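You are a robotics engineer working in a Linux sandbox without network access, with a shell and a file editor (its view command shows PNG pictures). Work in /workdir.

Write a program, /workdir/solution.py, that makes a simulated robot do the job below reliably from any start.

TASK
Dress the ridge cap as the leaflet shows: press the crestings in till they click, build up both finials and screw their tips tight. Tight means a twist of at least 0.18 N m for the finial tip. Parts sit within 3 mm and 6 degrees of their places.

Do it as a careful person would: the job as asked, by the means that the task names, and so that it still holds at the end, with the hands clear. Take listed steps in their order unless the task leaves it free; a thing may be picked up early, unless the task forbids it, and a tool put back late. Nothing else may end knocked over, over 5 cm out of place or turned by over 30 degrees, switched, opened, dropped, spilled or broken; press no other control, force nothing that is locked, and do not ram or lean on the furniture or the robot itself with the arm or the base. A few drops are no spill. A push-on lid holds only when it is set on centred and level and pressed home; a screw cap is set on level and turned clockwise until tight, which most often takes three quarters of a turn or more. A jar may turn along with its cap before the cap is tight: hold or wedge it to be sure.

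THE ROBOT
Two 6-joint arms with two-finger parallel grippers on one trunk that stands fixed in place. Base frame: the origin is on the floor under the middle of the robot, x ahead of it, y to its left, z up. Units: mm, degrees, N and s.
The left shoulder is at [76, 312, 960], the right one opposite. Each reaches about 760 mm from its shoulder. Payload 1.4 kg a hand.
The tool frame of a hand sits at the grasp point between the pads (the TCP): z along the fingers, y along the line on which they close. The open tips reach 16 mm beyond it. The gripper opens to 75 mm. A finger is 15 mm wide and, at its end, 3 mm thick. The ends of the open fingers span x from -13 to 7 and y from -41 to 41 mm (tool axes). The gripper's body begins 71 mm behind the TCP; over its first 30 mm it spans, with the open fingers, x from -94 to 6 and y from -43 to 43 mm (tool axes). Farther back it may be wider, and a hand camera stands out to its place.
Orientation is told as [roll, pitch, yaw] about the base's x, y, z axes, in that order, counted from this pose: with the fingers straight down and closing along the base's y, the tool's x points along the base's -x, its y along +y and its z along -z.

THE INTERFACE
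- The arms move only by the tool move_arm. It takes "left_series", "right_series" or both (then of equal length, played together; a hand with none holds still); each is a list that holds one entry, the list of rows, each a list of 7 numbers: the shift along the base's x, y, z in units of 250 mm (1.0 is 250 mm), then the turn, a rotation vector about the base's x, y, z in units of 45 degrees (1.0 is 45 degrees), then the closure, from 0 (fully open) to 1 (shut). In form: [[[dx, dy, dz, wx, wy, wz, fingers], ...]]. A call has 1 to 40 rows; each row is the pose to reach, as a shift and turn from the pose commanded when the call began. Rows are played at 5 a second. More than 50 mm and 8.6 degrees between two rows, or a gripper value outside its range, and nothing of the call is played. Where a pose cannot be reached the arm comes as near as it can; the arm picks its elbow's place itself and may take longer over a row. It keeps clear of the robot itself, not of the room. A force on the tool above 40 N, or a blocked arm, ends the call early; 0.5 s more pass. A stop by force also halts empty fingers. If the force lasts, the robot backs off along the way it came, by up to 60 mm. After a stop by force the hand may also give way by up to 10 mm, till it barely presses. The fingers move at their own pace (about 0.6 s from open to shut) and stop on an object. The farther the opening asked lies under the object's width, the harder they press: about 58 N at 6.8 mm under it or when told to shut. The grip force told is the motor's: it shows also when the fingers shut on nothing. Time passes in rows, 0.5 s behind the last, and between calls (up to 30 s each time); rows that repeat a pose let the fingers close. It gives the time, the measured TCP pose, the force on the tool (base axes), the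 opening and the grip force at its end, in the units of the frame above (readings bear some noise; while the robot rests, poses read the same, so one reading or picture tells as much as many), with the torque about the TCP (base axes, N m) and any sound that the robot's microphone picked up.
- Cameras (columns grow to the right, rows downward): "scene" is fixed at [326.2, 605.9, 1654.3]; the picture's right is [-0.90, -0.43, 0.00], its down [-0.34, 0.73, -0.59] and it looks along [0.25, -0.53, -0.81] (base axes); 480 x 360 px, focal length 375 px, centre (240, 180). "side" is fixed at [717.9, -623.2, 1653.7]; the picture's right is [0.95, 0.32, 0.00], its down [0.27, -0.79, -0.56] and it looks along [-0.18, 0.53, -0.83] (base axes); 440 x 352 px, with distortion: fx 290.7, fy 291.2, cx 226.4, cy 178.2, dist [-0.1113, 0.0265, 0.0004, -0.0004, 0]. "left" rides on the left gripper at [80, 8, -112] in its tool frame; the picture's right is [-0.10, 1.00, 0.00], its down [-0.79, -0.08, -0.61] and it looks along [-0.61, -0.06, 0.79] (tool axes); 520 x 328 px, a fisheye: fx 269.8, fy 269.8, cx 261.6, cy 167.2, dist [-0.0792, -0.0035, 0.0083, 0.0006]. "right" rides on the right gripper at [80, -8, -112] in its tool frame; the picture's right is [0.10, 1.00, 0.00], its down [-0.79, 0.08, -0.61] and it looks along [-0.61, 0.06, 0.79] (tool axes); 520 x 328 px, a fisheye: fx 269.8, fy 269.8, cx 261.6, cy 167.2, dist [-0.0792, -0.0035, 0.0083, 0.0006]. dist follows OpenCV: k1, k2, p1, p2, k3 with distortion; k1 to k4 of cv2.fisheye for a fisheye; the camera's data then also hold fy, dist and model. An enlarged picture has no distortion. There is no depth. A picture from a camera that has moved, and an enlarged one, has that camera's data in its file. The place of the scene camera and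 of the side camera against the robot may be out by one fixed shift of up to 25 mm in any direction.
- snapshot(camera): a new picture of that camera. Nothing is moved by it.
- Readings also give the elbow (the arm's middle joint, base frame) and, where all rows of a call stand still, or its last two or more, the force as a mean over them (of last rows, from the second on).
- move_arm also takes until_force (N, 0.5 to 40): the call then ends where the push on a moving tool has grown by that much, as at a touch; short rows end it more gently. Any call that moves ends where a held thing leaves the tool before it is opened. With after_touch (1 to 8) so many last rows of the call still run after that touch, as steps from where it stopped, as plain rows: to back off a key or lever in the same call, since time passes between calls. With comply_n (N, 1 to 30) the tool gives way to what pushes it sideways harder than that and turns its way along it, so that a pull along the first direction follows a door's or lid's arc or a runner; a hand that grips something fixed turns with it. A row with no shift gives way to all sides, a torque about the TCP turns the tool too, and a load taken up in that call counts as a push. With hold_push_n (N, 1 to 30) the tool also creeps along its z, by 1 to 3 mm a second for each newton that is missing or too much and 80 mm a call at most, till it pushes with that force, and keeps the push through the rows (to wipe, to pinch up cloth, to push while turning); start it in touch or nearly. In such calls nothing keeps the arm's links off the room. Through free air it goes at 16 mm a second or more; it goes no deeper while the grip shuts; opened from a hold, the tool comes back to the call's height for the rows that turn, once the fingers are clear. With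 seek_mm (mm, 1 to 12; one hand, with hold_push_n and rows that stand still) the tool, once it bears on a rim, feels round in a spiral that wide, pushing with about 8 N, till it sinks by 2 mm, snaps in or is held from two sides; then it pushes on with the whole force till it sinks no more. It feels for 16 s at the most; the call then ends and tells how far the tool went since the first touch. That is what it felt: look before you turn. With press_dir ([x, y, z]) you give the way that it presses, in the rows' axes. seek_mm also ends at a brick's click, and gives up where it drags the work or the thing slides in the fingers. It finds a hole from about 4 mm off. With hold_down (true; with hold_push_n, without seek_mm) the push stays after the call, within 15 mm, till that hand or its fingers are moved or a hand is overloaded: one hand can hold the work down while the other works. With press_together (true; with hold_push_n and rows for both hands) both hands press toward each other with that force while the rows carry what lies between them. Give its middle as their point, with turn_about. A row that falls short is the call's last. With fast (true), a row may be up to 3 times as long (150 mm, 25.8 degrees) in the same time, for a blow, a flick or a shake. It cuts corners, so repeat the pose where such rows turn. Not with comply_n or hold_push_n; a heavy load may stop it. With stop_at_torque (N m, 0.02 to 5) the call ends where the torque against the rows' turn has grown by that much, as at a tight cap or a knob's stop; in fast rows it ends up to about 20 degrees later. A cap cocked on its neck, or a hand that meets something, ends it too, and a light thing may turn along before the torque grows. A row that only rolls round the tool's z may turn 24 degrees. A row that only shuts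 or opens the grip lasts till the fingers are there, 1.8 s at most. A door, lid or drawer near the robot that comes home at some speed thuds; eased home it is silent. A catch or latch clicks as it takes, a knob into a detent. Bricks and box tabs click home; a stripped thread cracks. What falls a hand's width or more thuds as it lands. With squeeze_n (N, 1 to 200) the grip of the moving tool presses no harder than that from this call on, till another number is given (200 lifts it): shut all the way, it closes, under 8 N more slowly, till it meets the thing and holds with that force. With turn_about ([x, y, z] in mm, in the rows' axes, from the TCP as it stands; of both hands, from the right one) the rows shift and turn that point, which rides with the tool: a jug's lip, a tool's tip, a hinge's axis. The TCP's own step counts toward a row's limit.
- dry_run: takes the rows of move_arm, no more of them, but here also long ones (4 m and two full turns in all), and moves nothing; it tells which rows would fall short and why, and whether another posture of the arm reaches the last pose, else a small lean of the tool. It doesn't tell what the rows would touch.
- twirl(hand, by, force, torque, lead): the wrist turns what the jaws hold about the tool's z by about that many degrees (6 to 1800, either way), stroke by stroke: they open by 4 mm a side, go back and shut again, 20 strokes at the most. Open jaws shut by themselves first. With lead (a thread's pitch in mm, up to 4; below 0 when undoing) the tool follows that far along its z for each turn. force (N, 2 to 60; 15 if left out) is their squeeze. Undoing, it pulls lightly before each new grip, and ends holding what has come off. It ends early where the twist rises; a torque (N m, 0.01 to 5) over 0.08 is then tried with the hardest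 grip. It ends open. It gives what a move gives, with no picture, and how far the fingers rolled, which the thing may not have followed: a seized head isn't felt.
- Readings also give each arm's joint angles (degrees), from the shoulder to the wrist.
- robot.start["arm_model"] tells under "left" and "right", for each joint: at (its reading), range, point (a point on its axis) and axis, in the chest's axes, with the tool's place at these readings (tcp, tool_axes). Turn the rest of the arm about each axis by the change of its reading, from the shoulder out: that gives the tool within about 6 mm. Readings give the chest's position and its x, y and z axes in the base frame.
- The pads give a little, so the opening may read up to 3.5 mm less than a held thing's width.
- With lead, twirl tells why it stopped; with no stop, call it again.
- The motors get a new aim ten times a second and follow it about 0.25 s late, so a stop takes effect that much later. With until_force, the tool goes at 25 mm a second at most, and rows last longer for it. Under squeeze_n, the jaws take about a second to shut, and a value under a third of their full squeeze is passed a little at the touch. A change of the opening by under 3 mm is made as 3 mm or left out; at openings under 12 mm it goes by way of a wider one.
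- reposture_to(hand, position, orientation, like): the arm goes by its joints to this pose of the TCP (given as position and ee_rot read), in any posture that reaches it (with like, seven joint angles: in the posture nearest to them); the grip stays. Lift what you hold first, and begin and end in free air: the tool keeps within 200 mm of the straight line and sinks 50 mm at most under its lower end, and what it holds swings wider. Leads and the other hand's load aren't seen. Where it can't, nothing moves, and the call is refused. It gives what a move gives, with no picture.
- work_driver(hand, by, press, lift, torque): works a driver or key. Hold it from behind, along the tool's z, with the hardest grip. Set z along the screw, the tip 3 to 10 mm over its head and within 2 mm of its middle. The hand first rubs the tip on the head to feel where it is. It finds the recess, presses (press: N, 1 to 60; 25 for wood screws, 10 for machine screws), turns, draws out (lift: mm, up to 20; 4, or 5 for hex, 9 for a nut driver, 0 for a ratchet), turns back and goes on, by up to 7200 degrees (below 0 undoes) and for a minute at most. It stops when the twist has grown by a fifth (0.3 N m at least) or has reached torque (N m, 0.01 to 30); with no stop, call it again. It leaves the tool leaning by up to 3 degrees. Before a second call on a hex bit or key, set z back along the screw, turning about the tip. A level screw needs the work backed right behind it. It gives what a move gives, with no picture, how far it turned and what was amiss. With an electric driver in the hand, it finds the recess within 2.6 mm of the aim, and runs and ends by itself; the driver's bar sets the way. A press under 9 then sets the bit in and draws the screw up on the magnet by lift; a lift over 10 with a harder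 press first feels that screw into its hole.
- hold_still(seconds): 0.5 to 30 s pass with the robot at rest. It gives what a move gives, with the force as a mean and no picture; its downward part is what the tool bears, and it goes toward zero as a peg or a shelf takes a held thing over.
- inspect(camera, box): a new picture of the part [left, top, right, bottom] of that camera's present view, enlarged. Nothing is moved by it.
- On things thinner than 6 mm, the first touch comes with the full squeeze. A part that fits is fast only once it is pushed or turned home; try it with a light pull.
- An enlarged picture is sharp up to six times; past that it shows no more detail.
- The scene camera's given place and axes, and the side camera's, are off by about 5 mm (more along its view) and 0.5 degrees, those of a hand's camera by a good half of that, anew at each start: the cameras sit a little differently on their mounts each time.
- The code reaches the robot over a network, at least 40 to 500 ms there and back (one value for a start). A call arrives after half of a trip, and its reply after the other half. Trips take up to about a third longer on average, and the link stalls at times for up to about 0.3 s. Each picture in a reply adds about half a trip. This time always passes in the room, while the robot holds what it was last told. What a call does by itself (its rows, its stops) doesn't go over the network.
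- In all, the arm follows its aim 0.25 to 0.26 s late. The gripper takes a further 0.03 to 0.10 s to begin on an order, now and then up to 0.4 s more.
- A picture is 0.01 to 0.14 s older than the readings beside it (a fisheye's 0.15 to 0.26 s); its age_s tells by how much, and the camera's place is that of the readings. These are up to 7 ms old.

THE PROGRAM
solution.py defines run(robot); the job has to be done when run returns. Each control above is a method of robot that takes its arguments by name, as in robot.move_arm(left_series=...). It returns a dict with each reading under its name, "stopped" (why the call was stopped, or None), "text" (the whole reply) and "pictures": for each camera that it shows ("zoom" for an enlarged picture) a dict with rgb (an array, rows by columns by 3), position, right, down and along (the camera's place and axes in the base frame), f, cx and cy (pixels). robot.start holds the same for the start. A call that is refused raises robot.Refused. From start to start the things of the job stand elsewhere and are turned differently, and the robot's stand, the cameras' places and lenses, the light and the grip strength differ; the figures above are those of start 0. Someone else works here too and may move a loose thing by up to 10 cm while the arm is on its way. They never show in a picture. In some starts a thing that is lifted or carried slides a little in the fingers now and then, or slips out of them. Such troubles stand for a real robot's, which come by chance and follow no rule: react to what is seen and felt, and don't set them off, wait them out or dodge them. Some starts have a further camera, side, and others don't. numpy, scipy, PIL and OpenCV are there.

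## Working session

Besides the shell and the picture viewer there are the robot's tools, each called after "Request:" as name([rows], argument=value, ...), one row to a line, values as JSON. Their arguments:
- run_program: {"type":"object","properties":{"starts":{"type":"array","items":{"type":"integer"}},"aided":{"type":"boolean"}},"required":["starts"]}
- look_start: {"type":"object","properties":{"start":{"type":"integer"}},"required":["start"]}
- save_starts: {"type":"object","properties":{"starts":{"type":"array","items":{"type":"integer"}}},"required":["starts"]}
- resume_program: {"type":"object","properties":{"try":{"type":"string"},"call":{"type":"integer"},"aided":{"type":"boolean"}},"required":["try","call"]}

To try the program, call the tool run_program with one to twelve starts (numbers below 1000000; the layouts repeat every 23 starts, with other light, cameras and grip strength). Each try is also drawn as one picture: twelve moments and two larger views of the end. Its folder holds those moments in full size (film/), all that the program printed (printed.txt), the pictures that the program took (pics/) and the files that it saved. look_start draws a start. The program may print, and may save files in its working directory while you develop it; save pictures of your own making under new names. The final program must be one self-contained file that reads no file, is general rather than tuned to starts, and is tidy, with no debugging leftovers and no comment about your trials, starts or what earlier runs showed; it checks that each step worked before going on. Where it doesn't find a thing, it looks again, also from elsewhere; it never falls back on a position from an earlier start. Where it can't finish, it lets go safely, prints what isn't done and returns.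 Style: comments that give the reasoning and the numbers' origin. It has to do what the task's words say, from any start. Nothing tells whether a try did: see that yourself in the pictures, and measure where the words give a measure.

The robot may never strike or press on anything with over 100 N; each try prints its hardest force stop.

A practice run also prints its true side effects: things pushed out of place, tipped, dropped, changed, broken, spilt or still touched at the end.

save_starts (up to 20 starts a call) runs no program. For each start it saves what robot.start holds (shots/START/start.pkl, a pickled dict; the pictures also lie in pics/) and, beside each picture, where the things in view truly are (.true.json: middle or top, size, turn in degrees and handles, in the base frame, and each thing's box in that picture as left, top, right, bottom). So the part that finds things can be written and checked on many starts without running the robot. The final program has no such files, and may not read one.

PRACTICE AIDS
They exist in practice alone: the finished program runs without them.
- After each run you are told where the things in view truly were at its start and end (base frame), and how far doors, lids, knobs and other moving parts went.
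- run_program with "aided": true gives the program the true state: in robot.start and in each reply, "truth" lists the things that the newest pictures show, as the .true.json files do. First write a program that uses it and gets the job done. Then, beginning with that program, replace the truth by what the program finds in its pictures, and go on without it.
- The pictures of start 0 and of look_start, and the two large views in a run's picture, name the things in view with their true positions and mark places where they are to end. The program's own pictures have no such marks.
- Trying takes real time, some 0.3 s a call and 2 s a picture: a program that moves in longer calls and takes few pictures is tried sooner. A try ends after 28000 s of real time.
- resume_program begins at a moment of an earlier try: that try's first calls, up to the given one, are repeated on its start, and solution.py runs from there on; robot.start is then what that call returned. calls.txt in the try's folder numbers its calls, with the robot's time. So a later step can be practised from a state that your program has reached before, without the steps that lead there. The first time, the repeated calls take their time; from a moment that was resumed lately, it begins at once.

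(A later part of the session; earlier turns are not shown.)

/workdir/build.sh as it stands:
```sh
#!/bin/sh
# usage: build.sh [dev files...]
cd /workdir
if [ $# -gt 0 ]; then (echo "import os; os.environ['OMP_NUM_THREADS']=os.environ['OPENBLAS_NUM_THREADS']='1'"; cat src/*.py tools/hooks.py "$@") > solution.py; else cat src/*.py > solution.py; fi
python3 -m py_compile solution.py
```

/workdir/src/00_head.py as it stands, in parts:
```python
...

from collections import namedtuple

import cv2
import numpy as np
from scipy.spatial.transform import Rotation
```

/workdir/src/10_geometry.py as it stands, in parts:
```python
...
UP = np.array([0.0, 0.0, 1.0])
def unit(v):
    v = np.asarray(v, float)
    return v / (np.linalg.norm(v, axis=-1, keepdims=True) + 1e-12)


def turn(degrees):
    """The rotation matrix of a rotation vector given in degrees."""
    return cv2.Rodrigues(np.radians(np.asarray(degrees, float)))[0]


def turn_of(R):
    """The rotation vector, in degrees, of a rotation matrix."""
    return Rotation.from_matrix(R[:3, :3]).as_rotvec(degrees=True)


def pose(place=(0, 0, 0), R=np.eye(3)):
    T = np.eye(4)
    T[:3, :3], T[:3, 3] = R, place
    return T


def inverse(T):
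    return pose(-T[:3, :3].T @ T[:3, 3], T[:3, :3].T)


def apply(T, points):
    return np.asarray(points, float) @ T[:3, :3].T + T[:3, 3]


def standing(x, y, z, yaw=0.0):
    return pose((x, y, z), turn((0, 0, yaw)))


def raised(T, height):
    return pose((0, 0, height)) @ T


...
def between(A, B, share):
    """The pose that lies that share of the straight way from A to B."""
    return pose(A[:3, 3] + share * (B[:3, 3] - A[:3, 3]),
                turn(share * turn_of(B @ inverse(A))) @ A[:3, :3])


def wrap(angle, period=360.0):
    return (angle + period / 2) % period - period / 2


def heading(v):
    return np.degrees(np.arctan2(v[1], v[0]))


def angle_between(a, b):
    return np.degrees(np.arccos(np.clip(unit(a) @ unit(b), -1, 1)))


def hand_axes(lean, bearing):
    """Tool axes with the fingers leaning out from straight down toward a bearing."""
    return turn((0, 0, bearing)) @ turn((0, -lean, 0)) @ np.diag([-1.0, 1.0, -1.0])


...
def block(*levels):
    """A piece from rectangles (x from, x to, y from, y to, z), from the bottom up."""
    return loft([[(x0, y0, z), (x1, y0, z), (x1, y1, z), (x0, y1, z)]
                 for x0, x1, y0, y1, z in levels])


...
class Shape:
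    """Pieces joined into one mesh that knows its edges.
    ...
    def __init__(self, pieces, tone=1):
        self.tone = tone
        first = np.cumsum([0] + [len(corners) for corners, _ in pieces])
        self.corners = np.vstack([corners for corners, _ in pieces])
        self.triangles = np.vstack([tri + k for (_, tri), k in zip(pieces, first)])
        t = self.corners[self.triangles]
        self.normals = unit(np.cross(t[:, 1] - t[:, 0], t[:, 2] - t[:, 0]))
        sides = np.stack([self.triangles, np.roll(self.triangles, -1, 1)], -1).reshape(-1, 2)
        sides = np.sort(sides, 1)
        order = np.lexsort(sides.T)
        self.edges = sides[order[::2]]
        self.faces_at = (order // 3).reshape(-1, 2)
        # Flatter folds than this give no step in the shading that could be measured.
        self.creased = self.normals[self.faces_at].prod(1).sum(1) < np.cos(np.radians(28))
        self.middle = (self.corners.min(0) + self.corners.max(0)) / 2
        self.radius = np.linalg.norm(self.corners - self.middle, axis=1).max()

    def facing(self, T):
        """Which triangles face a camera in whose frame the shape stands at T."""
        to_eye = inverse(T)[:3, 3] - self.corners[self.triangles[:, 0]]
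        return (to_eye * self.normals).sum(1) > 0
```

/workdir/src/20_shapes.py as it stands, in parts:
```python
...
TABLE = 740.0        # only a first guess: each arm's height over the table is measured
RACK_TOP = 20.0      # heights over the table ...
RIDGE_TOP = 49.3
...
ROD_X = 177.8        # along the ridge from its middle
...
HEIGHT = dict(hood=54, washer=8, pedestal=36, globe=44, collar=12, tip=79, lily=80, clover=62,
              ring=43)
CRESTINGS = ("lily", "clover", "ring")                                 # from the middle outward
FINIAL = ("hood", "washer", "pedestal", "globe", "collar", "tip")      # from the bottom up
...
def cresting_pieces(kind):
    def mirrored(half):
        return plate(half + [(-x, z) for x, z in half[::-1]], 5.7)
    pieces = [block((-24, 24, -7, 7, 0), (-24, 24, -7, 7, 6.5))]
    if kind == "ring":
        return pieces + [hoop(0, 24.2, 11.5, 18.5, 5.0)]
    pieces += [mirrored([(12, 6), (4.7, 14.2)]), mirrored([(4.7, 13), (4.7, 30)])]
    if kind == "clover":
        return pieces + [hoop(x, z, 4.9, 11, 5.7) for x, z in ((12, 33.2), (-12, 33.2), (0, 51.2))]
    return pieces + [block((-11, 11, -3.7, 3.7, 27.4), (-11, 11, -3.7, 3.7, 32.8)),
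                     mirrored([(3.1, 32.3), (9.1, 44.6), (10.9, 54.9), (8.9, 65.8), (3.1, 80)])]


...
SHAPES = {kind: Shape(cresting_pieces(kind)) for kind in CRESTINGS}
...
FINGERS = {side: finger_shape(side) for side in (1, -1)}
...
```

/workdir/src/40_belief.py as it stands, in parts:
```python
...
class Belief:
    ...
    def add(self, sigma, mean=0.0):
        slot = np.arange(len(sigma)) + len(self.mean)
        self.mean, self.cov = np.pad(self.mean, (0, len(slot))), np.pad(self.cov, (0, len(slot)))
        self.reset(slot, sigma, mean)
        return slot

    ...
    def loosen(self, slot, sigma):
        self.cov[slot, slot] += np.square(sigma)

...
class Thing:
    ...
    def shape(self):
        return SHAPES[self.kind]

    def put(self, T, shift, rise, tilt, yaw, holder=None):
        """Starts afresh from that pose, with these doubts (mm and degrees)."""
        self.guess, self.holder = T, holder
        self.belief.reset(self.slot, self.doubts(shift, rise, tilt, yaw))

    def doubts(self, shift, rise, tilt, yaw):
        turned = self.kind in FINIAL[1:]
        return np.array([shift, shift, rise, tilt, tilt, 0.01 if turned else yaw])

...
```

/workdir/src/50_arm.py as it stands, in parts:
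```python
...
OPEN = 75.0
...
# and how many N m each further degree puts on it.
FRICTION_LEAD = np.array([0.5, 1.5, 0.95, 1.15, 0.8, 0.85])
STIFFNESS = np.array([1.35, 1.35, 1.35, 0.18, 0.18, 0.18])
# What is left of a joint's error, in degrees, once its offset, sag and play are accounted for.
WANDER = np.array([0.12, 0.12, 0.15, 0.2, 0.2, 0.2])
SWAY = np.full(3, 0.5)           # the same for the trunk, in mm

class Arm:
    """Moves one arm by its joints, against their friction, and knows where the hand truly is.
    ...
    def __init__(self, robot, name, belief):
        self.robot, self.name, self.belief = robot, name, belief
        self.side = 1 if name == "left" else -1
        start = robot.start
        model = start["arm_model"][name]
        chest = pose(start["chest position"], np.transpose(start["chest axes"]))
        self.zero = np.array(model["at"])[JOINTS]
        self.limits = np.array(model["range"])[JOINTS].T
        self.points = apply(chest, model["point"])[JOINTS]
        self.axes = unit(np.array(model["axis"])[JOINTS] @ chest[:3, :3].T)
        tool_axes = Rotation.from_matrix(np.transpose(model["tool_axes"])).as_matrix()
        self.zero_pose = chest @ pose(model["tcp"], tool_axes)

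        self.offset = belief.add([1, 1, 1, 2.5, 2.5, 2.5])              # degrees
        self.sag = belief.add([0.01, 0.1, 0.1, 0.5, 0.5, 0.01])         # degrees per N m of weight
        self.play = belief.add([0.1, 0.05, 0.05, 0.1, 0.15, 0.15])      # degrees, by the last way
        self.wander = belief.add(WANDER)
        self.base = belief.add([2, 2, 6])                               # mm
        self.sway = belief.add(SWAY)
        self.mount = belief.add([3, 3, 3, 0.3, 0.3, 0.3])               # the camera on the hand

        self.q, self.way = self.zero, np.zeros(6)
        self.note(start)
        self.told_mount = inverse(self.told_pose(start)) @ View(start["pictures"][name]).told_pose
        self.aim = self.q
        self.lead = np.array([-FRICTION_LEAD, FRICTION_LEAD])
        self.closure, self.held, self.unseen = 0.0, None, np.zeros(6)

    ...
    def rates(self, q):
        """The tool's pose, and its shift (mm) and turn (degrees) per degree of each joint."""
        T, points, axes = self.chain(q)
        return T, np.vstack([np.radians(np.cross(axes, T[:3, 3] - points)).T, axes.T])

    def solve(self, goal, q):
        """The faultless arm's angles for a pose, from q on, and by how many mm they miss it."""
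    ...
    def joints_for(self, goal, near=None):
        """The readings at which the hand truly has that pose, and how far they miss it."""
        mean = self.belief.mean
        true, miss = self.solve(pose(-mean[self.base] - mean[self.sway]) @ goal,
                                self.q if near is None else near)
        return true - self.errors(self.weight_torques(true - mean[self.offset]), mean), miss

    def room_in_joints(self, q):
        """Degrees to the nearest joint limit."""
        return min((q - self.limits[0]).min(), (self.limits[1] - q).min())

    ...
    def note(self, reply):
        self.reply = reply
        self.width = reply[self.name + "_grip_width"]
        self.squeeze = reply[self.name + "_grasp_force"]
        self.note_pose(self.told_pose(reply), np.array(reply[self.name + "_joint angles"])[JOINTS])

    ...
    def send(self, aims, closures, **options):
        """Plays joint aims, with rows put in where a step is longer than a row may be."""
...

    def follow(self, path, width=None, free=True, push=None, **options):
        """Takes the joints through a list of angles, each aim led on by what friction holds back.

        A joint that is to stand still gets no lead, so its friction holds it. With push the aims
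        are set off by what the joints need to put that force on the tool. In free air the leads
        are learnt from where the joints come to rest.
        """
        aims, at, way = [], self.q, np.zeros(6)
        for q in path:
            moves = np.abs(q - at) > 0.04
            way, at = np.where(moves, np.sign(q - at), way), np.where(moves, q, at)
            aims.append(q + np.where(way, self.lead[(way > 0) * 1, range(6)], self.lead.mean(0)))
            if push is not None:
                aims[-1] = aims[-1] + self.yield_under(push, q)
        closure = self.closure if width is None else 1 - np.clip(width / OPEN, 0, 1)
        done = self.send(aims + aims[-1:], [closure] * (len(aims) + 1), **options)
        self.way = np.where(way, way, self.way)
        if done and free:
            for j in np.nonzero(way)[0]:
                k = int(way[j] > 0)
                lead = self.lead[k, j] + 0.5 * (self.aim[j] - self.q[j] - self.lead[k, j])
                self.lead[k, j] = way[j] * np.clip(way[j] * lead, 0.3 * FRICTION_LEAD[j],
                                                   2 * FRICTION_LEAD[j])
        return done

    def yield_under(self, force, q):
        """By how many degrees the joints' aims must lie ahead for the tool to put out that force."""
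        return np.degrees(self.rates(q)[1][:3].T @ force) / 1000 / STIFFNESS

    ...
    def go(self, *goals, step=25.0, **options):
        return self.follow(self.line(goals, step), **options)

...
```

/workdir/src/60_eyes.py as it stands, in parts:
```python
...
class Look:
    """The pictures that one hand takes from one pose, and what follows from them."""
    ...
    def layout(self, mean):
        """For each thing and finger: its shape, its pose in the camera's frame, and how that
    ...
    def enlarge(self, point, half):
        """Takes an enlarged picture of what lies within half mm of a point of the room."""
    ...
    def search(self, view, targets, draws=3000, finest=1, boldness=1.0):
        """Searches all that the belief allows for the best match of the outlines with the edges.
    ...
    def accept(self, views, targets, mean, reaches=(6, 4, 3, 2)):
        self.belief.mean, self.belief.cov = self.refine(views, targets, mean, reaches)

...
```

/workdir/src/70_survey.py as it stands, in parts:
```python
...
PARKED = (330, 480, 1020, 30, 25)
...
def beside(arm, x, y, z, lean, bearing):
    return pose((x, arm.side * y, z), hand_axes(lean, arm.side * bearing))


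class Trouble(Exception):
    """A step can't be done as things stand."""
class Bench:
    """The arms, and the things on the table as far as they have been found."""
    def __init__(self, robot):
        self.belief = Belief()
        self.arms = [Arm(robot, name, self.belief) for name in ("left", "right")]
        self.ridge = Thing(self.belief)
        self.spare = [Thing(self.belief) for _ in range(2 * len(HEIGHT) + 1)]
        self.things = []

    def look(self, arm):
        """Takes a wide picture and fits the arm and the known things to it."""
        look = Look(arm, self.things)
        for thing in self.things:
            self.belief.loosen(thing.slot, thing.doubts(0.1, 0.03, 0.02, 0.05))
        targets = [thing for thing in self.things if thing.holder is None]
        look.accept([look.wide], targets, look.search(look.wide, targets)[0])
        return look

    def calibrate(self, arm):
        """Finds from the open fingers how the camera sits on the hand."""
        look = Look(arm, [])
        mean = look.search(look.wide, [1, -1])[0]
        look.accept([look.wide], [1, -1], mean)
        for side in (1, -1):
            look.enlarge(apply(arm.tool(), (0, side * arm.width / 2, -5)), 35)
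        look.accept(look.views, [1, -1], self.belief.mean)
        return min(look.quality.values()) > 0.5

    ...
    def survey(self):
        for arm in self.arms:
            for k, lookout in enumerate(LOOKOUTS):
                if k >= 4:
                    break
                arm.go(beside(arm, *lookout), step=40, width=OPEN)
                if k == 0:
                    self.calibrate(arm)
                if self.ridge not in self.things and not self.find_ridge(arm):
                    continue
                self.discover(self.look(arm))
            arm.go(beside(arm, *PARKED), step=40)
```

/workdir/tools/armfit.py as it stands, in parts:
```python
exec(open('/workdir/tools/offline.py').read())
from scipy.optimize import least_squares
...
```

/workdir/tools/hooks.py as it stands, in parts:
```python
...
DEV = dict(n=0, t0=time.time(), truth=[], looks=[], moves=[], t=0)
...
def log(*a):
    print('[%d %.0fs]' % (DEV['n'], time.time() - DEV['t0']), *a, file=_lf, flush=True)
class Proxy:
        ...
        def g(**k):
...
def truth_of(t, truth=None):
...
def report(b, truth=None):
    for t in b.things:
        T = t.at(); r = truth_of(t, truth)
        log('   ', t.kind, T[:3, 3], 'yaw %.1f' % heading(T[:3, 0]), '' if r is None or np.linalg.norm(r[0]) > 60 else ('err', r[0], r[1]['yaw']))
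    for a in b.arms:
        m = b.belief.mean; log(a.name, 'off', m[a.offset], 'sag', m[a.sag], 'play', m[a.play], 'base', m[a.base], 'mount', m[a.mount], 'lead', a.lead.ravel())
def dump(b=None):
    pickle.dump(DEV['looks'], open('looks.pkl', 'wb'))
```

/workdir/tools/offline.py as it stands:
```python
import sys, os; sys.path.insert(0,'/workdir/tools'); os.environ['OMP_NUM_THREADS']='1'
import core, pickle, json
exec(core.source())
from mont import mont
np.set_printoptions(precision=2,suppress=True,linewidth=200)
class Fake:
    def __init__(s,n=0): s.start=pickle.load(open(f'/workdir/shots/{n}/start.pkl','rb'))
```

```bash
cd /workdir; cat runs/015_start0/log.txt | cut -c1-220
```

```text
[3 7s] 35 [695.6 193.  991.5] q-aim [-0.17 -0.4   1.61 -1.02 -0.12 -0.13]
[11 12s]   J 1 0.3 1 J2 [-0.4 -0.4 -0.6 -0.7 -0.7 -0.7 -0.6 -0.6] J3 [ 1.6  1.5  1.6 -0.3 -0.6 -0.6 -0.7 -0.7] J4 [-1.  -1.  -1.  -0.1  0.2  0.2  0.2  0.2]
[19 16s]   J 1 1 1 J2 [-0.5 -0.4 -0.3 -0.3 -0.2 -0.1 -0.3 -0.4] J3 [-0.9 -0.3  0.5  0.7  0.8  1.   1.4  1.7] J4 [ 0.3  0.4  0.3  0.2  0.2  0.1 -0.1 -0.3]
[27 26s]   J 1 1 6 J2 [-0.6 -0.4 -0.4 -0.5 -0.4 -0.5 -0.4 -0.4] J3 [ 0.4  0.  -0.1  0.2  0.1  0.2  0.1  0. ] J4 [-0.5 -0.3 -0.2 -0.4 -0.3 -0.3 -0.3 -0.3]
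[35 30s]   J 2 0.4 1 J2 [-0.5 -0.5 -0.4 -0.4 -0.3 -0.4 -0.3 -0.4] J3 [ 0.3  0.2  0.2 -0.5  1.1  1.   0.7 -1.1] J4 [-0.4 -0.4 -0.3  0.  -0.1 -0.2  0.   0.3]
[43 38s]   J 2 0.4 4 J2 [-0.3 -0.2 -0.1 -0.2 -0.1 -0.4 -0.3 -0.1] J3 [0.5 0.  0.5 0.6 1.4 0.8 1.  0.6] J4 [ 0.3  0.4  0.3  0.2 -0.1 -0.4 -0.3  0.1]
[51 43s]   J 2 2.5 1 J2 [0.3 0.4 1.  1.2 1.3 1.1 1.4 1. ] J3 [ 1.1  0.6  0.1 -2.7 -1.6 -1.1 -1.  -0.5] J4 [-0.2 -0.1 -0.1  1.3  1.2  1.1  1.1  0.6]
[59 54s]   J 2 2.5 8 J2 [1.3 1.6 1.2 1.7 1.5 1.7 1.5 1.5] J3 [-0.4  0.6  1.1  0.   0.4 -0.5  1.  -0.3] J4 [ 0.5  0.2 -0.5  0.5 -0.3  0.3 -0.4  0.2]
[67 59s]   J 6 2 1 J2 [1.4 1.3 1.5 1.5 1.4 1.5 1.2 1.3] J3 [0.7 0.8 0.5 0.7 0.7 0.6 1.3 1.1] J4 [ 0.  -0.1  0.2  0.1  0.1  0.2 -0.1 -0.1]
[69 63s] 50 [679.4 193.8 987.1] q-aim [ 0.02 -0.    0.5  -0.21 -0.08 -0.01]
[77 68s]   J 1 0.3 1 J2 [0. 0. 0. 0. 0. 0. 0. 0.] J3 [0.5 0.5 0.6 0.6 0.6 0.6 0.6 0.6] J4 [-0.2 -0.2 -0.2 -0.2 -0.2 -0.2 -0.3 -0.2]
[85 73s]   J 1 1 1 J2 [ 0.   0.  -0.1  0.   0.   0.   0.  -0.1] J3 [0.6 0.6 0.7 0.6 0.6 0.6 0.6 0.7] J4 [-0.3 -0.2 -0.3 -0.3 -0.2 -0.2 -0.2 -0.2]
[93 82s]   J 1 1 6 J2 [-0.1 -0.1 -0.1 -0.1 -0.1 -0.1 -0.1 -0.1] J3 [0.8 0.7 0.8 0.7 0.7 0.4 0.4 0.4] J4 [-0.3 -0.3 -0.3 -0.3 -0.3 -0.2 -0.2 -0.2]
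[101 87s]   J 2 0.4 1 J2 [ 0.  -0.1  0.  -0.1  0.  -0.1  0.   0. ] J3 [0.3 0.3 0.3 0.4 0.3 0.4 0.3 0.3] J4 [-0.2 -0.2 -0.2 -0.2 -0.2 -0.2 -0.2 -0.2]
[109 94s]   J 2 0.4 4 J2 [ 0.  -0.1  0.  -0.1  0.  -0.1  0.  -0.1] J3 [0.3 0.4 0.2 0.4 0.3 0.4 0.5 0.8] J4 [-0.2 -0.2 -0.2 -0.2 -0.2 -0.2 -0.1 -0.2]
[117 99s]   J 2 2.5 1 J2 [0.4 0.5 0.6 0.5 0.6 0.5 0.6 0.5] J3 [0.9 0.7 0.8 0.7 0.8 0.9 0.9 0.9] J4 [-0.3 -0.2 -0.3 -0.1 -0.3 -0.2 -0.3 -0.2]
[125 110s]   J 2 2.5 8 J2 [0.6 0.5 0.6 0.5 0.6 0.8 0.9 0.7] J3 [1.  0.5 0.6 0.4 0.4 0.2 0.4 0.3] J4 [-0.3 -0.2 -0.3 -0.2 -0.3 -0.2 -0.3 -0.1]
[133 115s]   J 6 2 1 J2 [0.8 0.7 0.7 0.7 0.7 0.7 0.7 0.8] J3 [0.1 0.1 0.2 0.1 0.1 0.1 0.1 0. ] J4 [-0.1 -0.1 -0.1 -0.1 -0.1 -0.1 -0.1 -0.1]
[135 119s] 65 [654.4 198.8 975.9] q-aim [ 0.   -0.21  1.08 -0.27  0.03 -0.12]
[143 125s]   J 1 0.3 1 J2 [-0.2 -0.2 -0.2 -0.2 -0.2 -0.2 -0.2 -0.2] J3 [1.2 1.1 1.1 1.1 1.1 1.1 1.1 1.1] J4 [-0.4 -0.4 -0.4 -0.4 -0.4 -0.4 -0.4 -0.4]
[151 129s]   J 1 1 1 J2 [-0.2 -0.2 -0.2 -0.2 -0.2 -0.2 -0.2 -0.2] J3 [1.  1.  1.  1.  1.  1.  1.  0.9] J4 [-0.4 -0.4 -0.4 -0.4 -0.4 -0.4 -0.4 -0.4]
[159 135s]   J 1 1 6 J2 [-0.2 -0.2 -0.2 -0.2 -0.2 -0.2 -0.2 -0.2] J3 [0.9 0.9 0.9 0.9 0.8 0.7 0.7 0.6] J4 [-0.4 -0.4 -0.4 -0.4 -0.4 -0.3 -0.3 -0.3]
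[167 139s]   J 2 0.4 1 J2 [-0.2 -0.2 -0.2 -0.2 -0.2 -0.2 -0.2 -0.2] J3 [0.6 0.6 0.6 0.6 0.5 0.6 0.6 0.6] J4 [-0.3 -0.3 -0.4 -0.3 -0.3 -0.3 -0.3 -0.3]
[175 144s]   J 2 0.4 4 J2 [-0.2 -0.2 -0.2 -0.2 -0.2 -0.2 -0.2 -0.2] J3 [0.5 0.6 0.5 0.5 0.5 0.5 0.5 0.5] J4 [-0.3 -0.3 -0.3 -0.3 -0.3 -0.3 -0.3 -0.3]
[183 147s]   J 2 2.5 1 J2 [0.7 0.8 0.9 0.8 0.9 0.8 0.9 0.8] J3 [0.7 0.5 0.6 0.5 0.6 0.6 0.7 0.6] J4 [-0.4 -0.3 -0.4 -0.3 -0.4 -0.3 -0.4 -0.3]
[191 157s]   J 2 2.5 8 J2 [0.9 0.8 0.9 0.8 0.9 0.8 0.9 0.8] J3 [0.7 0.5 0.7 0.5 0.6 0.5 0.6 0.4] J4 [-0.5 -0.3 -0.4 -0.3 -0.4 -0.3 -0.4 -0.2]
[199 161s]   J 6 2 1 J2 [0.8 0.8 0.8 0.8 0.8 0.8 0.8 0.8] J3 [0.5 0.4 0.5 0.5 0.4 0.4 0.4 0.4] J4 [-0.2 -0.2 -0.2 -0.2 -0.2 -0.2 -0.2 -0.2]
```

```bash
cd /workdir; python3 - <<'E'
import re
def sub(f,a,b,n=1):
    s=open(f).read(); assert a in s,(f,a); open(f,'w').write(s.replace(a,b,n))
sub('src/00_head.py','from collections import namedtuple\n','from collections import namedtuple\nfrom itertools import combinations, product\n')
sub('src/00_head.py','from scipy.spatial.transform','from scipy.spatial import ConvexHull\nfrom scipy.spatial.transform')
sub('src/10_geometry.py','''        self.radius = np.linalg.norm(self.corners - self.middle, axis=1).max()
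''','''        self.radius = np.linalg.norm(self.corners - self.middle, axis=1).max()

    def cloud(self, spacing=4.0):
        """Points all over the surface, about that far apart."""
        points = []
        for a, b, c in self.corners[self.triangles]:
            n = 1 + int(max(np.linalg.norm([a - b, b - c, c - a], axis=1)) / spacing)
            i, j = np.tril_indices(n + 1)
            points.append(a + np.outer(i, b - a) / n + np.outer(j, c - b) / n)
        points = np.vstack(points)
        return points[np.unique(points // spacing, axis=0, return_index=True)[1]]
''')
f='src/50_arm.py'
sub(f,'''FRICTION_LEAD = np.array([0.5, 1.5, 0.95, 1.15, 0.8, 0.85])
''','''FRICTION_LEAD = np.array([0.42, 1.6, 0.95, 1.1, 0.8, 0.8])
''')
sub(f,'''SWAY = np.full(3, 0.5) ''','''# How far a joint may come to rest off its goal, and how far it turns to take up its play.
JITTER = np.array([0.1, 0.25, 0.3, 0.35, 0.16, 0.14])
BACKLASH = 0.3
SWAY = np.full(3, 0.5) ''')
sub(f,'''        self.sag = belief.add([0.01, 0.1, 0.1, 0.5, 0.5, 0.01])         # degrees per N m of weight
        self.play = belief.add([0.1, 0.05, 0.05, 0.1, 0.15, 0.15])      # degrees, by the last way
''','''        # Degrees per N m of weight, and degrees by which a link trails its motor.
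        self.sag = belief.add([0.01, 0.1, 0.1, 0.3, 0.3, 0.01], [0, 0, 0, 0.4, 0.3, 0])
        self.play = belief.add([0.04, 0.03, 0.03, 0.06, 0.08, 0.08], [-0.1, 0, 0, -0.08, -0.15, -0.13])
''')
sub(f,'''        self.lead = np.array([-FRICTION_LEAD, FRICTION_LEAD])
''','''        self.lead, self.droop = FRICTION_LEAD, np.zeros(6)
''')
s=open(f).read()
a=s.index('    def follow('); b=s.index('    def yield_under')
s=s[:a]+'''    def sync(self):
        """Makes the robot's aim known: rows only ever tell it how to change."""
        self.note(self.robot.reposture_to(
            hand=self.name, position=list(self.reply[self.name + "_position"]),
            orientation=list(self.reply[self.name + "_ee_rot"]),
            like=list(self.reply[self.name + "_joint angles"])))

    def follow(self, path, width=None, free=True, push=None, **options):
        """Takes the joints through a list of angles, each aim led on by what friction holds back.

        A joint that is to stand still gets no lead, so its friction holds it. With push the aims
        are set off by what the joints need to put that force on the tool. In free air the leads
        are learnt from where the joints come to rest.
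        """
        before = at = self.q
        aims, way = [], np.zeros(6)
        for q in path:
            moves = np.abs(q - at) > 0.04
            way, at = np.where(moves, np.sign(q - at), way), np.where(moves, q, at)
            aims.append(q + self.droop + way * self.lead)
            if push is not None:
                aims[-1] = aims[-1] + self.yield_under(push, q)
        closure = self.closure if width is None else 1 - np.clip(width / OPEN, 0, 1)
        done = self.send(aims + aims[-1:], [closure] * (len(aims) + 1), **options)
        for step in np.diff([before, *(path if len(path) > 1 else [self.q])], axis=0):
            self.way = np.clip(self.way + 2 * step / BACKLASH, -1, 1)
        if done and free:
            short = np.clip(way * (path[-1] - self.q), -1, 1)
            # A joint that didn't move at all may need much more than it fell short by.
            short += 0.2 * FRICTION_LEAD * (way != 0) * (np.abs(self.q - before) < 0.06)
            self.droop = np.clip(self.droop + 0.2 * way * short, -FRICTION_LEAD, FRICTION_LEAD)
            self.lead = np.clip(self.lead + 0.3 * short, 0.6 * FRICTION_LEAD, 1.6 * FRICTION_LEAD)
        return done

    def off_by(self, goal, point, tolerance):
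        """How a point of the hand misses its place at the goal, in shares of the tolerances
        (three shifts, three turns), and how each joint changes that."""
        T = self.tool()
        J = self.rates(self.q)[1]
        J[:3] += np.radians(np.cross(J[3:].T, T[:3, :3] @ point)).T
        miss = np.r_[apply(goal, point) - apply(T, point), turn_of(goal @ inverse(T))]
        return miss / tolerance, J / np.reshape(tolerance, (6, 1))

    def settle(self, goal, point, tolerance, tries=10):
        """Nudges the joints till the readings put a point of the hand at its place.

        Every joint that is moved comes to rest a little off, so only those are moved that gain
        more than that. Returns the largest miss, as a share of its tolerance.
        """
        for _ in range(tries):
            miss, J = self.off_by(goal, point, tolerance)
            if np.abs(miss).max() < 1:
                break
            choices = []
            for joints in (list(c) for n in range(1, 7) for c in combinations(range(6), n)):
                step, A = np.zeros(6), J[:, joints]
                step[joints] = np.linalg.solve(A.T @ A + 0.05 * np.eye(len(joints)), A.T @ miss)
                risk = 0.2 * np.square(A * JITTER[joints]).sum() + 0.05 * step @ step
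                choices.append((np.square(miss - J @ step).sum() + risk, step))
            self.follow([self.q + min(choices, key=lambda choice: choice[0])[1]])
        return np.abs(self.off_by(goal, point, tolerance)[0]).max()

'''+s[b:]
s=s.replace('''        self.note(self.robot.reposture_to(
''','''        self.aim = self.q
        self.note(self.robot.reposture_to(
''')
open(f,'w').write(s)
sub('src/70_survey.py','''        for arm in self.arms:
            for k, lookout''','''        for arm in self.arms:
            arm.sync()
            for k, lookout''')
sub('src/70_survey.py','''        targets = [thing for thing in self.things if thing.holder is None]
''','''        targets = [thing for thing in self.things if thing.holder is None]
''')
sub('tools/hooks.py',"m[a.mount], 'lead', a.lead.ravel())","m[a.mount], 'lead', a.lead, a.droop)")
sub('src/20_shapes.py','''    return pieces + [block((-11, 11, -3.7''','''    return pieces + [block((-11, 11, -3.7''')
E
cat > src/65_room.py <<'E'

# ---------------------------------------------------------------- room to move

def planes_around(points):
    return np.unique(ConvexHull(points).equations.round(4), axis=0)


def gap_to(planes, points):
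    """How near the points come to a convex solid; below zero they reach into it."""
    return (points @ planes[:, :3].T + planes[:, 3]).max(1).min(initial=1000)


CLOUDS = {kind: shape.cloud() for kind, shape in SHAPES.items()}
# A cresting's share of its rack, and the cleats that hold the ridge.
RACK = Shape([block((-40, 40, -18, 18, -RACK_TOP), (-40, 40, -18, 18, -1))]).cloud()
CLEATS = Shape([block((-80, 80, -75, 75, 0), (-80, 80, -75, 75, 8)),
                block((-252, 252, -32, 32, 0), (-252, 252, -32, 32, 6))]).cloud(8)

# The gripper's body as the robot's description gives it, the wider part behind it, and the stalk
# of the camera. The camera itself is taken for a ball; on the table it stops 16 mm up.
BODY = [np.array(list(product(*spans))) for spans in (
    ((-94, 6), (-43, 43), (-101, -71)), ((-94, 6), (-62, 62), (-240, -101)), ((0, 70), (-16, 16), (-122, -102)))]
BODY_PLANES = [planes_around(corners) for corners in BODY]
CAMERA_RADIUS = 17.0
FINGER_PLANES = [planes_around(FINGERS[1].corners[4 * a:4 * b]) for a, b in ((0, 3), (2, 4), (3, 7))]


def bounds_of(shape):
    """The planes of an upright twelve-sided prism round a shape."""
    normals = np.array([turn((0, 0, a))[0] for a in range(0, 360, 30)] + [UP, -UP])
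    return np.c_[normals, -(shape.corners @ normals.T).max(0)]


BOUNDS = {kind: bounds_of(shape) for kind, shape in SHAPES.items()}


def gaps(arm, T, width, cloud):
    """How near the fingers, and the rest of the hand, come to a cloud of points.

    The table counts for the rest of the hand only, since the fingertips are set to it on purpose.
    """
    camera = arm.told_mount[:3, 3]
    points = apply(inverse(T), cloud[np.square(cloud - T[:3, 3]).sum(1) < 260 ** 2])
    folded = points[np.square(points).sum(1) < 130 ** 2]
    folded[:, 1] = np.abs(folded[:, 1]) - width / 2
    to_camera = min(np.linalg.norm(points - camera, axis=1).min(initial=1000), apply(T, camera)[2] - TABLE)
    return (min(gap_to(planes, folded) for planes in FINGER_PLANES),
            min(to_camera - CAMERA_RADIUS, *(gap_to(planes, points) for planes in BODY_PLANES)))


def drawn_in(arm, T):
    """The pose, moved toward the shoulder as far as it takes to keep the elbow bent."""
    inward = unit((arm.points[0] - T[:3, 3]) * (1, 1, 0))
    for shift in range(0, 200, 10):
        q, miss = arm.joints_for(pose(shift * inward) @ T)
        if miss < 1 and q[2] > 28:
            return pose(shift * inward) @ T
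    return T


def route(arm, goal, cloud):
    """Poses to the goal: up, across at the least height that is clear, and down."""
    start = arm.tool()
    for height in np.arange(min(start[2, 3], goal[2, 3]), 1080, 15):
        A, B = (T if T[2, 3] >= height else drawn_in(arm, raised(T, height - T[2, 3])) for T in (start, goal))
        n = 2 + int(max(np.linalg.norm(B[:3, 3] - A[:3, 3]), 3 * np.linalg.norm(turn_of(B @ inverse(A)))) / 15)
        if all(clear_by(arm, between(A, B, share), cloud) > 18 for share in np.linspace(0, 1, n)[1:-1]):
            break
    return [A, B, goal]


def clear_by(arm, T, cloud):
    """The least gap round the hand and what it holds."""
    lowest = apply(T, FINGERS[1].corners)[:, 2].min()
    least = min(gaps(arm, T, arm.width if arm.held else OPEN, cloud))
    if arm.held:
        load = T @ arm.held.at()
        lowest = min(lowest, apply(load, arm.held.shape.corners)[:, 2].min())
        least = min(least, gap_to(BOUNDS[arm.held.kind], apply(inverse(load), cloud)))
    return min(least, lowest - TABLE)
E
cat > src/75_plans.py <<'E'

# ---------------------------------------------------------------- choosing how to hold a part

PAD = np.array([1.0, 0.0, 9.0])      # the middle of the fingertips' pads, in the tool's frame

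# How high on the part the pads' middle is set, how wide the part is there, and by how much the
# fingers open beyond that. The fingertips' corners lie about 9 mm below the pads' middle, and so
# just clear the table, the hood's slope, the lily's curls and the clover's lower leaves.
Grip = namedtuple("Grip", "height width spare")
GRIPS = dict(lily=Grip(59.5, 21.8, 12), clover=Grip(55, 22, 10), ring=Grip(26, 37, 12),
             hood=Grip(52, 33.6, 16), washer=Grip(10, 34.2, 16), pedestal=Grip(37, 27.4, 16),
             globe=Grip(23, 48.2, 14), collar=Grip(10.5, 34.2, 16), tip=Grip(12.5, 28.2, 16))
LETTING_GO = 5.0     # mm by which the fingers open to let a part go

Plan = namedtuple("Plan", "cost arm part goal take put")


def upright(T):
    return standing(*T[:3, 3], heading(T[:3, 0]))


def holding(kind, lean, bearing):
    """The tool's pose in the frame of the part that it holds."""
    R = hand_axes(lean, bearing)
    return pose(GRIPS[kind].height * UP - R @ PAD, R)


def shortfall(value, least, ample):
    """0 for an ample value, rising to 1 at the least that will do, and endless below that."""
    return np.inf if value < least else (max(ample - value, 0) / (ample - least)) ** 2


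def strain(arm, T):
    """How awkward a pose is. With the elbow bent by under 50 degrees the arm trembles as it moves."""
    q, miss = arm.joints_for(T, arm.zero)
    if miss > 0.5:
        return np.inf
    return (shortfall(arm.room_in_joints(np.r_[q[:2], 90, q[3:]]), 3, 15) + 2 * shortfall(q[2], 10, 62)
            + 0.05 * ((q[4] - 90) / 30) ** 2)


def stances(arm, kind, T, lean, width, rise, cloud):
    """The cost of each bearing, in the part's frame, from which the hand can hold the part at T
    and rise with it."""
    costs = {}
    outward = heading(T[:3, 3] - arm.points[0]) - heading(T[:3, 0])
    for bearing in (-90, 90) if kind in CRESTINGS else range(0, 360, 10):
        if abs(wrap(bearing - outward)) < 80:
            tool = T @ holding(kind, lean, bearing)
            cost = strain(arm, tool) + strain(arm, raised(tool, rise))
            if cost < np.inf:
                fingers, body = gaps(arm, tool, width, cloud)
                costs[bearing] = cost + shortfall(fingers, 0, 8) + 2 * shortfall(body, 3, 18)
    return {bearing: cost for bearing, cost in costs.items() if cost < np.inf}


def plans(arm, part, goal, rise, cloud):
    """Ways to take a part and bring it to its goal with the same lean of the hand.

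    Only the hood has a front, so only it must be held from the same side at both ends.
    """
    kind, grip = part.kind, GRIPS[part.kind]
    for lean in np.arange(30, 70, 2.5):
        takes = stances(arm, kind, upright(part.at()), lean, grip.width + grip.spare, 15, cloud)
        puts = takes and stances(arm, kind, goal, lean, grip.width + LETTING_GO, rise, cloud)
        for a, b in product(takes, puts):
            if a == b or kind != "hood":
                yield Plan(takes[a] + puts[b] + 0.01 * lean, arm, part, goal,
                           holding(kind, lean, a), holding(kind, lean, b))
E
python3 - <<'E'
def sub(f,a,b,n=1):
    s=open(f).read(); assert a in s,(f,a); open(f,'w').write(s.replace(a,b,n))
sub('/workdir/src/70_survey.py','''        self.things = []

''','''        self.things, self.racks = [], []

    def cloud(self, *left_out):
        """Points on all that the hands have to keep clear of."""
        return np.vstack([apply(self.ridge.at(), CLEATS)]
                         + [apply(self.ridge.at() @ T, RACK) for T in self.racks]
                         + [apply(thing.at(), CLOUDS[thing.kind]) for thing in self.things
                            if not thing.holder and thing not in left_out])

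    def travel(self, arm, goal, width=None):
        arm.go(*route(arm, goal, self.cloud()), width=width)

''')
sub('/workdir/src/70_survey.py','''            arm.go(beside(arm, *PARKED), step=40)''','''            arm.go(beside(arm, *PARKED), step=40)
        self.racks = [inverse(self.ridge.at()) @ thing.at() for thing in self.things if thing.kind in CRESTINGS]''')
E
cat >> tools/hooks.py <<'E'
def save(b, tag):
    rs = [a.robot for a in b.arms]; rp = [a.reply for a in b.arms]
    for a in b.arms: a.robot = None; a.reply = {k: v for k, v in a.reply.items() if k != 'pictures'}
    d = dict(belief=(b.belief.mean, b.belief.cov), racks=b.racks, n=DEV['n'],
             arms=[{k: v for k, v in vars(a).items() if k not in ('belief', 'robot', 'held')} for a in b.arms],
             things=[(t.slot[0], {k: v for k, v in vars(t).items() if k not in ('belief', 'holder')}, t.holder and t.holder.name) for t in b.things])
    pickle.dump(d, open('ck_%s.pkl' % tag, 'wb')); log('CHECKPOINT', tag, DEV['n'])
    for a, r, p in zip(b.arms, rs, rp): a.robot, a.reply = r, p
def restore(robot, d, start):
    keep = robot.start; robot.start = start; b = Bench(robot); robot.start = keep
    b.belief.mean, b.belief.cov = d['belief']; b.racks = d['racks']; DEV['n'] = d['n']
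    for a, v in zip(b.arms, d['arms']): vars(a).update(v)
    pool = {t.slot[0]: t for t in [b.ridge] + b.spare}
    for s, v, h in d['things']:
        t = pool.pop(s); vars(t).update(v); b.things.append(t)
        for a in b.arms:
            if a.name == h: t.holder, a.held = a, t
    b.spare = list(pool.values())
    return b
def resume(robot, run, tag):
    d = pickle.load(open('/workdir/runs/%s/ck_%s.pkl' % (run, tag), 'rb'))
    return restore(Proxy(robot), d, pickle.load(open('/workdir/runs/%s/start.pkl' % run, 'rb')))
def begin(robot):
    pickle.dump(dict(robot.start), open('start.pkl', 'wb')); return Bench(Proxy(robot))
E
cat > /tmp/a.py <<'E'
exec(open('/workdir/tools/offline.py').read())
import time
print({k:len(v) for k,v in CLOUDS.items()})
for run in ('011_start0','011_start4','011_start9'):
    f=Fake(); f.start=pickle.load(open(f'runs/{run}/start.pkl','rb')); b=Bench(f)
    for k,T in pickle.load(open(f'runs/{run}/layout.pkl','rb')):
        t=b.ridge if k=='ridge' else b.spare.pop(); t.kind=k; t.put(pose((6,0,0))@T,1,1,1,1); b.things.append(t)
    b.racks=[inverse(b.ridge.at())@t.at() for t in b.things if t.kind in CRESTINGS]
    z=7
    for i,kind in enumerate(CRESTINGS+FINIAL):
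        goals=[b.ridge.at()@(standing(s*(i+.5)*50,0,RIDGE_TOP) if i<3 else standing(s*ROD_X,0,z,90-90*s)) for s in (1,-1)]
        rise=20 if i<3 else 184-z
        if i>=3: z+=HEIGHT[kind]
        while goals:
            t0=time.time()
            P=[p for t in b.things if t.kind==kind and not t.fitted for g in goals for a in b.arms if a.side*t.at()[1,3]>-150 and a.side*g[1,3]>-150 for p in plans(a,t,g,rise,b.cloud(t))]
            if not P: print(kind,'NONE'); break
            p=min(P,key=lambda p:p.cost); A=upright(p.part.at())@p.take; B=p.goal@p.put; c=b.cloud(p.part); g=GRIPS[kind]
            print(run[-6:],kind.ljust(8),p.arm.name[0],'%.2f'%p.cost,p.part.at()[:2,3].round(),p.goal[:2,3].round(),'lean %.0f bear %.0f %.0f'%(angle_between(A[:3,2],-UP),heading(A[:3,2]),heading(B[:3,2])),'J3',np.round([p.arm.joints_for(T)[0][2] for T in (A,B,raised(B,rise))]),np.round(gaps(p.arm,A,g.width+g.spare,c)+gaps(p.arm,B,g.width+5,c)),'%.1fs'%(time.time()-t0))
            p.part.put(p.goal,1,1,1,1); p.part.fitted=True; goals=[g for g in goals if g is not p.goal]
E
python3 /tmp/a.py
```

```text
{'lily': 296, 'clover': 320, 'ring': 236, 'ridge': 10130, 'hood': 1584, 'washer': 192, 'pedestal': 520, 'globe': 572, 'collar': 236, 'tip': 404}
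start0 lily     r 0.62 [ 514. -236.] [669. -73.] lean 53 bear -9 0 J3 [128.  59.  57.] [38. 74. 38. 23.] 1.9s
start0 lily     r 0.94 [524.  70.] [669. -23.] lean 58 bear -7 0 J3 [74. 55. 53.] [33. 61. 21. 19.] 0.7s
start0 clover   r 0.60 [536. -94.] [ 670. -123.] lean 48 bear -9 0 J3 [100.  60.  58.] [34. 48. 21. 55.] 2.6s
start0 clover   l 0.77 [515.  -2.] [669.  27.] lean 60 bear -7 0 J3 [107.  61.  60.] [37. 50. 21. 56.] 0.7s
start0 ring     l 1.26 [533. 141.] [668.  77.] lean 53 bear -7 0 J3 [119.  63.  62.] [14. 39.  1. 17.] 1.4s
start0 ring     r 1.28 [ 525. -165.] [ 670. -173.] lean 53 bear -9 0 J3 [120.  78.  77.] [14. 40.  1. 17.] 0.3s
start0 hood     r 0.93 [ 679. -352.] [ 670. -225.] lean 58 bear 5 10 J3 [85. 89. 73.] [39. 16.  4. 16.] 15.8s
start0 hood     l 1.35 [764. 335.] [668. 130.] lean 60 bear -1 20 J3 [49. 71. 50.] [1000.   27.    5.   15.] 4.6s
start0 washer   r 1.83 [ 653. -467.] [ 670. -225.] lean 50 bear 0 0 J3 [77. 79. 65.] [42. 11.  3. 11.] 12.2s
start0 washer   l 1.87 [450. 256.] [668. 130.] lean 50 bear -10 0 J3 [145.  69.  54.] [15. 11.  3. 11.] 3.4s
start0 pedestal r 0.50 [ 460. -441.] [ 670. -225.] lean 50 bear -20 10 J3 [138.  77.  60.] [35. 38. 13. 34.] 12.6s
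start0 pedestal l 0.54 [568. 237.] [668. 130.] lean 53 bear -10 -20 J3 [117.  74.  58.] [26. 30. 13. 35.] 4.5s
start0 globe    r 0.49 [ 574. -337.] [ 670. -225.] lean 48 bear -0 10 J3 [111.  70.  57.] [17. 29. 14. 46.] 11.6s
start0 globe    l 0.54 [556. 324.] [668. 130.] lean 50 bear -0 -20 J3 [119.  68.  55.] [62. 20. 15. 47.] 3.6s
start0 collar   r 0.59 [ 495. -321.] [ 670. -225.] lean 48 bear 0 10 J3 [133.  66.  60.] [18. 18.  5. 67.] 10.1s
start0 collar   l 0.69 [448. 320.] [668. 130.] lean 48 bear -0 -10 J3 [144.  58.  50.] [1000.   17.    6.   67.] 3.3s
start0 tip      r 0.73 [ 528. -417.] [ 670. -225.] lean 48 bear -10 10 J3 [120.  64.  60.] [1000.   20.    4.   77.] 10.0s
start0 tip      l 0.87 [532. 444.] [667. 130.] lean 48 bear 20 -10 J3 [117.  55.  50.] [1000.   20.    4.   76.] 3.0s
start4 lily     r 0.59 [ 509. -233.] [675. -81.] lean 55 bear 10 -0 J3 [134.  63.  61.] [39. 67. 38. 37.] 1.7s
start4 lily     r 0.76 [485.  85.] [676. -31.] lean 60 bear 20 -0 J3 [100.  59.  57.] [33. 54. 21. 35.] 0.6s
start4 clover   r 0.55 [509.  17.] [ 675. -131.] lean 50 bear 19 -0 J3 [100.  64.  62.] [35. 40. 21. 53.] 2.5s
start4 clover   r 0.92 [483. -92.] [676.  19.] lean 68 bear 10 -0 J3 [137.  55.  54.] [37. 31. 21. 42.] 0.6s
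start4 ring     r 1.22 [ 496. -162.] [ 675. -181.] lean 53 bear 10 -0 J3 [131.  77.  76.] [14. 40.  1. 17.] 0.8s
start4 ring     l 1.44 [461. 153.] [676.  69.] lean 55 bear 20 -0 J3 [129.  62.  61.] [14. 34.  2. 21.] 0.3s
start4 hood     l 2.68 [796. 242.] [676. 122.] lean 65 bear -4 10 J3 [30. 79. 66.] [61. 14.  4. 22.] 11.7s
hood NONE
start4 washer   r 1.44 [ 559. -501.] [ 675. -234.] lean 48 bear -20 20 J3 [104.  72.  56.] [22. 16. 10.  8.] 10.5s
start4 washer   l 2.08 [481. 227.] [676. 122.] lean 50 bear 30 -10 J3 [126.  67.  51.] [ 8. 11.  3. 11.] 3.6s
start4 pedestal r 0.51 [ 464. -408.] [ 675. -234.] lean 50 bear -10 10 J3 [139.  76.  59.] [45. 38. 13. 34.] 12.1s
start4 pedestal l 0.57 [583. 278.] [676. 122.] lean 55 bear 0 -20 J3 [116.  74.  58.] [45. 17. 13. 38.] 4.2s
start4 globe    r 0.52 [ 640. -382.] [ 675. -234.] lean 48 bear -10 10 J3 [88. 69. 56.] [25. 17. 14. 46.] 13.6s
start4 globe    l 0.62 [646. 359.] [676. 122.] lean 53 bear 30 -20 J3 [87. 68. 55.] [ 8. 17. 15. 49.] 4.2s
start4 collar   r 0.60 [ 513. -335.] [ 675. -234.] lean 48 bear 0 10 J3 [128.  65.  58.] [29. 18.  5. 67.] 10.3s
start4 collar   l 0.92 [466. 302.] [676. 122.] lean 48 bear 0 -10 J3 [140.  52.  43.] [72. 18.  6. 67.] 3.4s
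start4 tip      r 0.74 [ 538. -404.] [ 674. -234.] lean 48 bear -10 10 J3 [118.  63.  58.] [1000.   19.    4.   77.] 10.1s
start4 tip      l 1.06 [568. 395.] [676. 122.] lean 50 bear 10 -10 J3 [113.  56.  51.] [1000.   14.    4.   77.] 3.2s
start9 lily     r 0.74 [ 475. -229.] [673. -76.] lean 53 bear -25 0 J3 [130.  58.  56.] [38. 73. 38. 22.] 1.8s
start9 lily     r 0.92 [476.  62.] [673. -26.] lean 60 bear -3 0 J3 [93. 59. 57.] [33. 54. 21. 38.] 0.6s
start9 clover   r 0.65 [472. -10.] [ 673. -126.] lean 48 bear -3 0 J3 [101.  59.  56.] [34. 81. 21. 38.] 2.4s
start9 clover   l 0.73 [536. -99.] [673.  24.] lean 60 bear -25 0 J3 [87. 58. 57.] [37. 40. 21. 56.] 0.6s
start9 ring     l 1.29 [480. 133.] [672.  74.] lean 53 bear -3 0 J3 [130.  60.  59.] [14. 39.  1. 17.] 1.3s
start9 ring     r 1.39 [ 505. -164.] [ 674. -176.] lean 53 bear -25 0 J3 [116.  77.  76.] [14. 39.  1. 17.] 0.2s
start9 hood     l 1.00 [719. 344.] [672. 126.] lean 63 bear -32 -30 J3 [59. 84. 70.] [61. 20.  5. 24.] 11.8s
hood NONE
start9 washer   r 1.46 [ 624. -517.] [ 674. -229.] lean 48 bear -10 20 J3 [79. 72. 56.] [42. 16. 10.  8.] 11.4s
start9 washer   l 2.10 [469. 208.] [672. 126.] lean 50 bear -40 -10 J3 [134.  69.  54.] [ 9. 10.  3. 11.] 3.4s
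start9 pedestal r 0.51 [ 465. -448.] [ 674. -229.] lean 50 bear -20 10 J3 [136.  76.  58.] [77. 37. 13. 34.] 21.5s
start9 pedestal l 0.55 [553. 125.] [672. 126.] lean 55 bear -20 -20 J3 [116.  76.  61.] [33. 24. 13. 38.] 9.3s
start9 globe    r 0.50 [ 562. -334.] [ 674. -229.] lean 50 bear 0 10 J3 [117.  74.  62.] [22. 24. 15. 48.] 10.9s
start9 globe    l 0.61 [571. 367.] [672. 126.] lean 50 bear 20 -20 J3 [112.  65.  51.] [29. 17. 15. 47.] 3.5s
start9 collar   r 0.61 [ 590. -401.] [ 674. -229.] lean 48 bear -10 10 J3 [103.  65.  58.] [36. 17.  5. 67.] 10.5s
start9 collar   l 0.80 [528. 239.] [672. 126.] lean 48 bear -10 -10 J3 [123.  55.  47.] [27. 17.  6. 67.] 3.4s
start9 tip      r 0.74 [ 656. -367.] [ 674. -229.] lean 48 bear -10 10 J3 [82. 62. 58.] [30. 19.  4. 77.] 11.3s
start9 tip      l 0.99 [458. 375.] [672. 126.] lean 48 bear 10 -10 J3 [140.  52.  46.] [1000.   19.    4.   76.] 3.3s
```

```bash
cd /workdir; python3 - <<'E'
def sub(f,a,b,n=1):
    s=open(f).read(); assert a in s,(f,a); open(f,'w').write(s.replace(a,b,n))
f='/workdir/src/70_survey.py'
s=open(f).read(); a=s.index('    def look(self, arm):'); b=s.index('    def calibrate')
s=s[:a]+'''    def look(self, arm, *spots):
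        """Fits the arm and the known things to a wide picture, and then to enlarged ones of the
        spots (a point of the room, and how many mm round it)."""
        look = Look(arm, self.things)
        for thing in self.things:
            self.belief.loosen(thing.slot, thing.doubts(0.1, 0.03, 0.02, 0.05))
        targets = [thing for thing in self.things if thing.holder is None]
        look.accept([look.wide], targets, look.search(look.wide, targets)[0])
        if arm.held:
            self.belief.loosen(arm.held.slot, arm.held.doubts(0.5, 0.5, 1, 0.5))
            look.accept([look.wide], [arm.held], look.search(look.wide, [arm.held], boldness=2)[0])
            targets.append(arm.held)
        if spots:
            look.accept([look.enlarge(*spot) for spot in spots], targets, self.belief.mean)
        return look

'''+s[b:]
open(f,'w').write(s)
E
cat > src/80_skills.py <<'E'

# ---------------------------------------------------------------- handling a part

def middle_of(part):
    T = part.holder.tool() @ part.at() if part.holder else part.at()
    return apply(T, part.shape.middle)


class Fitter(Bench):
    """Takes the parts and fits them."""

    def take(self, plan):
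        arm, part, grip = plan.arm, plan.part, GRIPS[plan.part.kind]

        def stance(rise=0):
            return raised(upright(part.at()) @ plan.take, rise)

        # The fingertips stay 15 mm over the part till it has been seen to be still there.
        self.travel(arm, stance(HEIGHT[part.kind] - grip.height + 24), grip.width + grip.spare)
        look = self.look(arm, (middle_of(part), part.shape.radius + 12))
        if look.quality[part] < 0.5:
            raise Trouble(f"the {part.kind} isn't where it was")
        arm.go(stance(6), step=8)
        for rise in (5, 0):
            self.look(arm, (middle_of(part), part.shape.radius + 12))
            arm.settle(stance(rise), PAD, (1.5, 1.5, 1.0, 1.5, 1.5, 1.5))
        arm.grip(0)
        held = inverse(arm.tool()) @ part.at()
        part.put(held, 1, 1, 1, 1, arm)
        arm.held = part
        arm.go(raised(arm.tool(), 30), step=5, free=False)
        return self.look(arm, (middle_of(part), part.shape.radius + 15))
E
cat >> tools/hooks.py <<'E'
def begin(robot):
    pickle.dump(dict(robot.start), open('start.pkl', 'wb')); return Fitter(Proxy(robot))
_set = Arm.settle
def _s(self, goal, point, tol, *a, **k):
    n = DEV['n']; m0 = self.off_by(goal, point, np.ones(6))[0]; r = _set(self, goal, point, tol, *a, **k)
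    log('  settle', m0, '->', self.off_by(goal, point, np.ones(6))[0], 'tries', DEV['n'] - n, 'J3 %.0f' % self.q[2]); return r
Arm.settle = _s
def state(a, goal=None, tag=''):
    T = a.tool(); s = ''
    if a.held and goal is not None:
        E = inverse(goal) @ T @ a.held.at(); s = 'part %s %s' % (E[:3, 3], turn_of(E))
    log(tag, 'tool', T[:3, 3], s, 'F', a.reply[a.name + '_contact_force'], 'w', a.width, a.squeeze, 'lag', a.aim - a.q)
def best_plan(b, kind, goals, rise):
    P = [p for t in b.things if t.kind == kind and not t.fitted for g in goals for a in b.arms if a.side * t.at()[1, 3] > -150 and a.side * g[1, 3] > -150 and (kind in CRESTINGS or a.side * g[1, 3] > 0) for p in plans(a, t, g, rise, b.cloud(t))]
    p = min(P, key=lambda p: p.cost); log('PLAN', kind, p.arm.name, '%.2f' % p.cost, 'lean %.1f' % angle_between(p.take[:3, 2], -UP), p.part.at()[:3, 3], p.goal[:3, 3]); return p
E
sed -i 's/b = Bench(robot); robot.start = keep/b = Fitter(robot); robot.start = keep/' tools/hooks.py
cat > tools/x4.py <<'E'
def run(robot):
    b = begin(robot); b.survey(); report(b, DEV['truth0']); save(b, 'survey')
    p = best_plan(b, 'lily', [b.ridge.at() @ standing(s * 25, 0, RIDGE_TOP) for s in (1, -1)], 20)
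    b.take(p); state(p.arm); log('in hand', (inverse(p.take) ), p.part.at(), truth_of(p.part)); save(b, 'held'); dump()
E
./build.sh tools/x4.py
```

```text
(no output)
```

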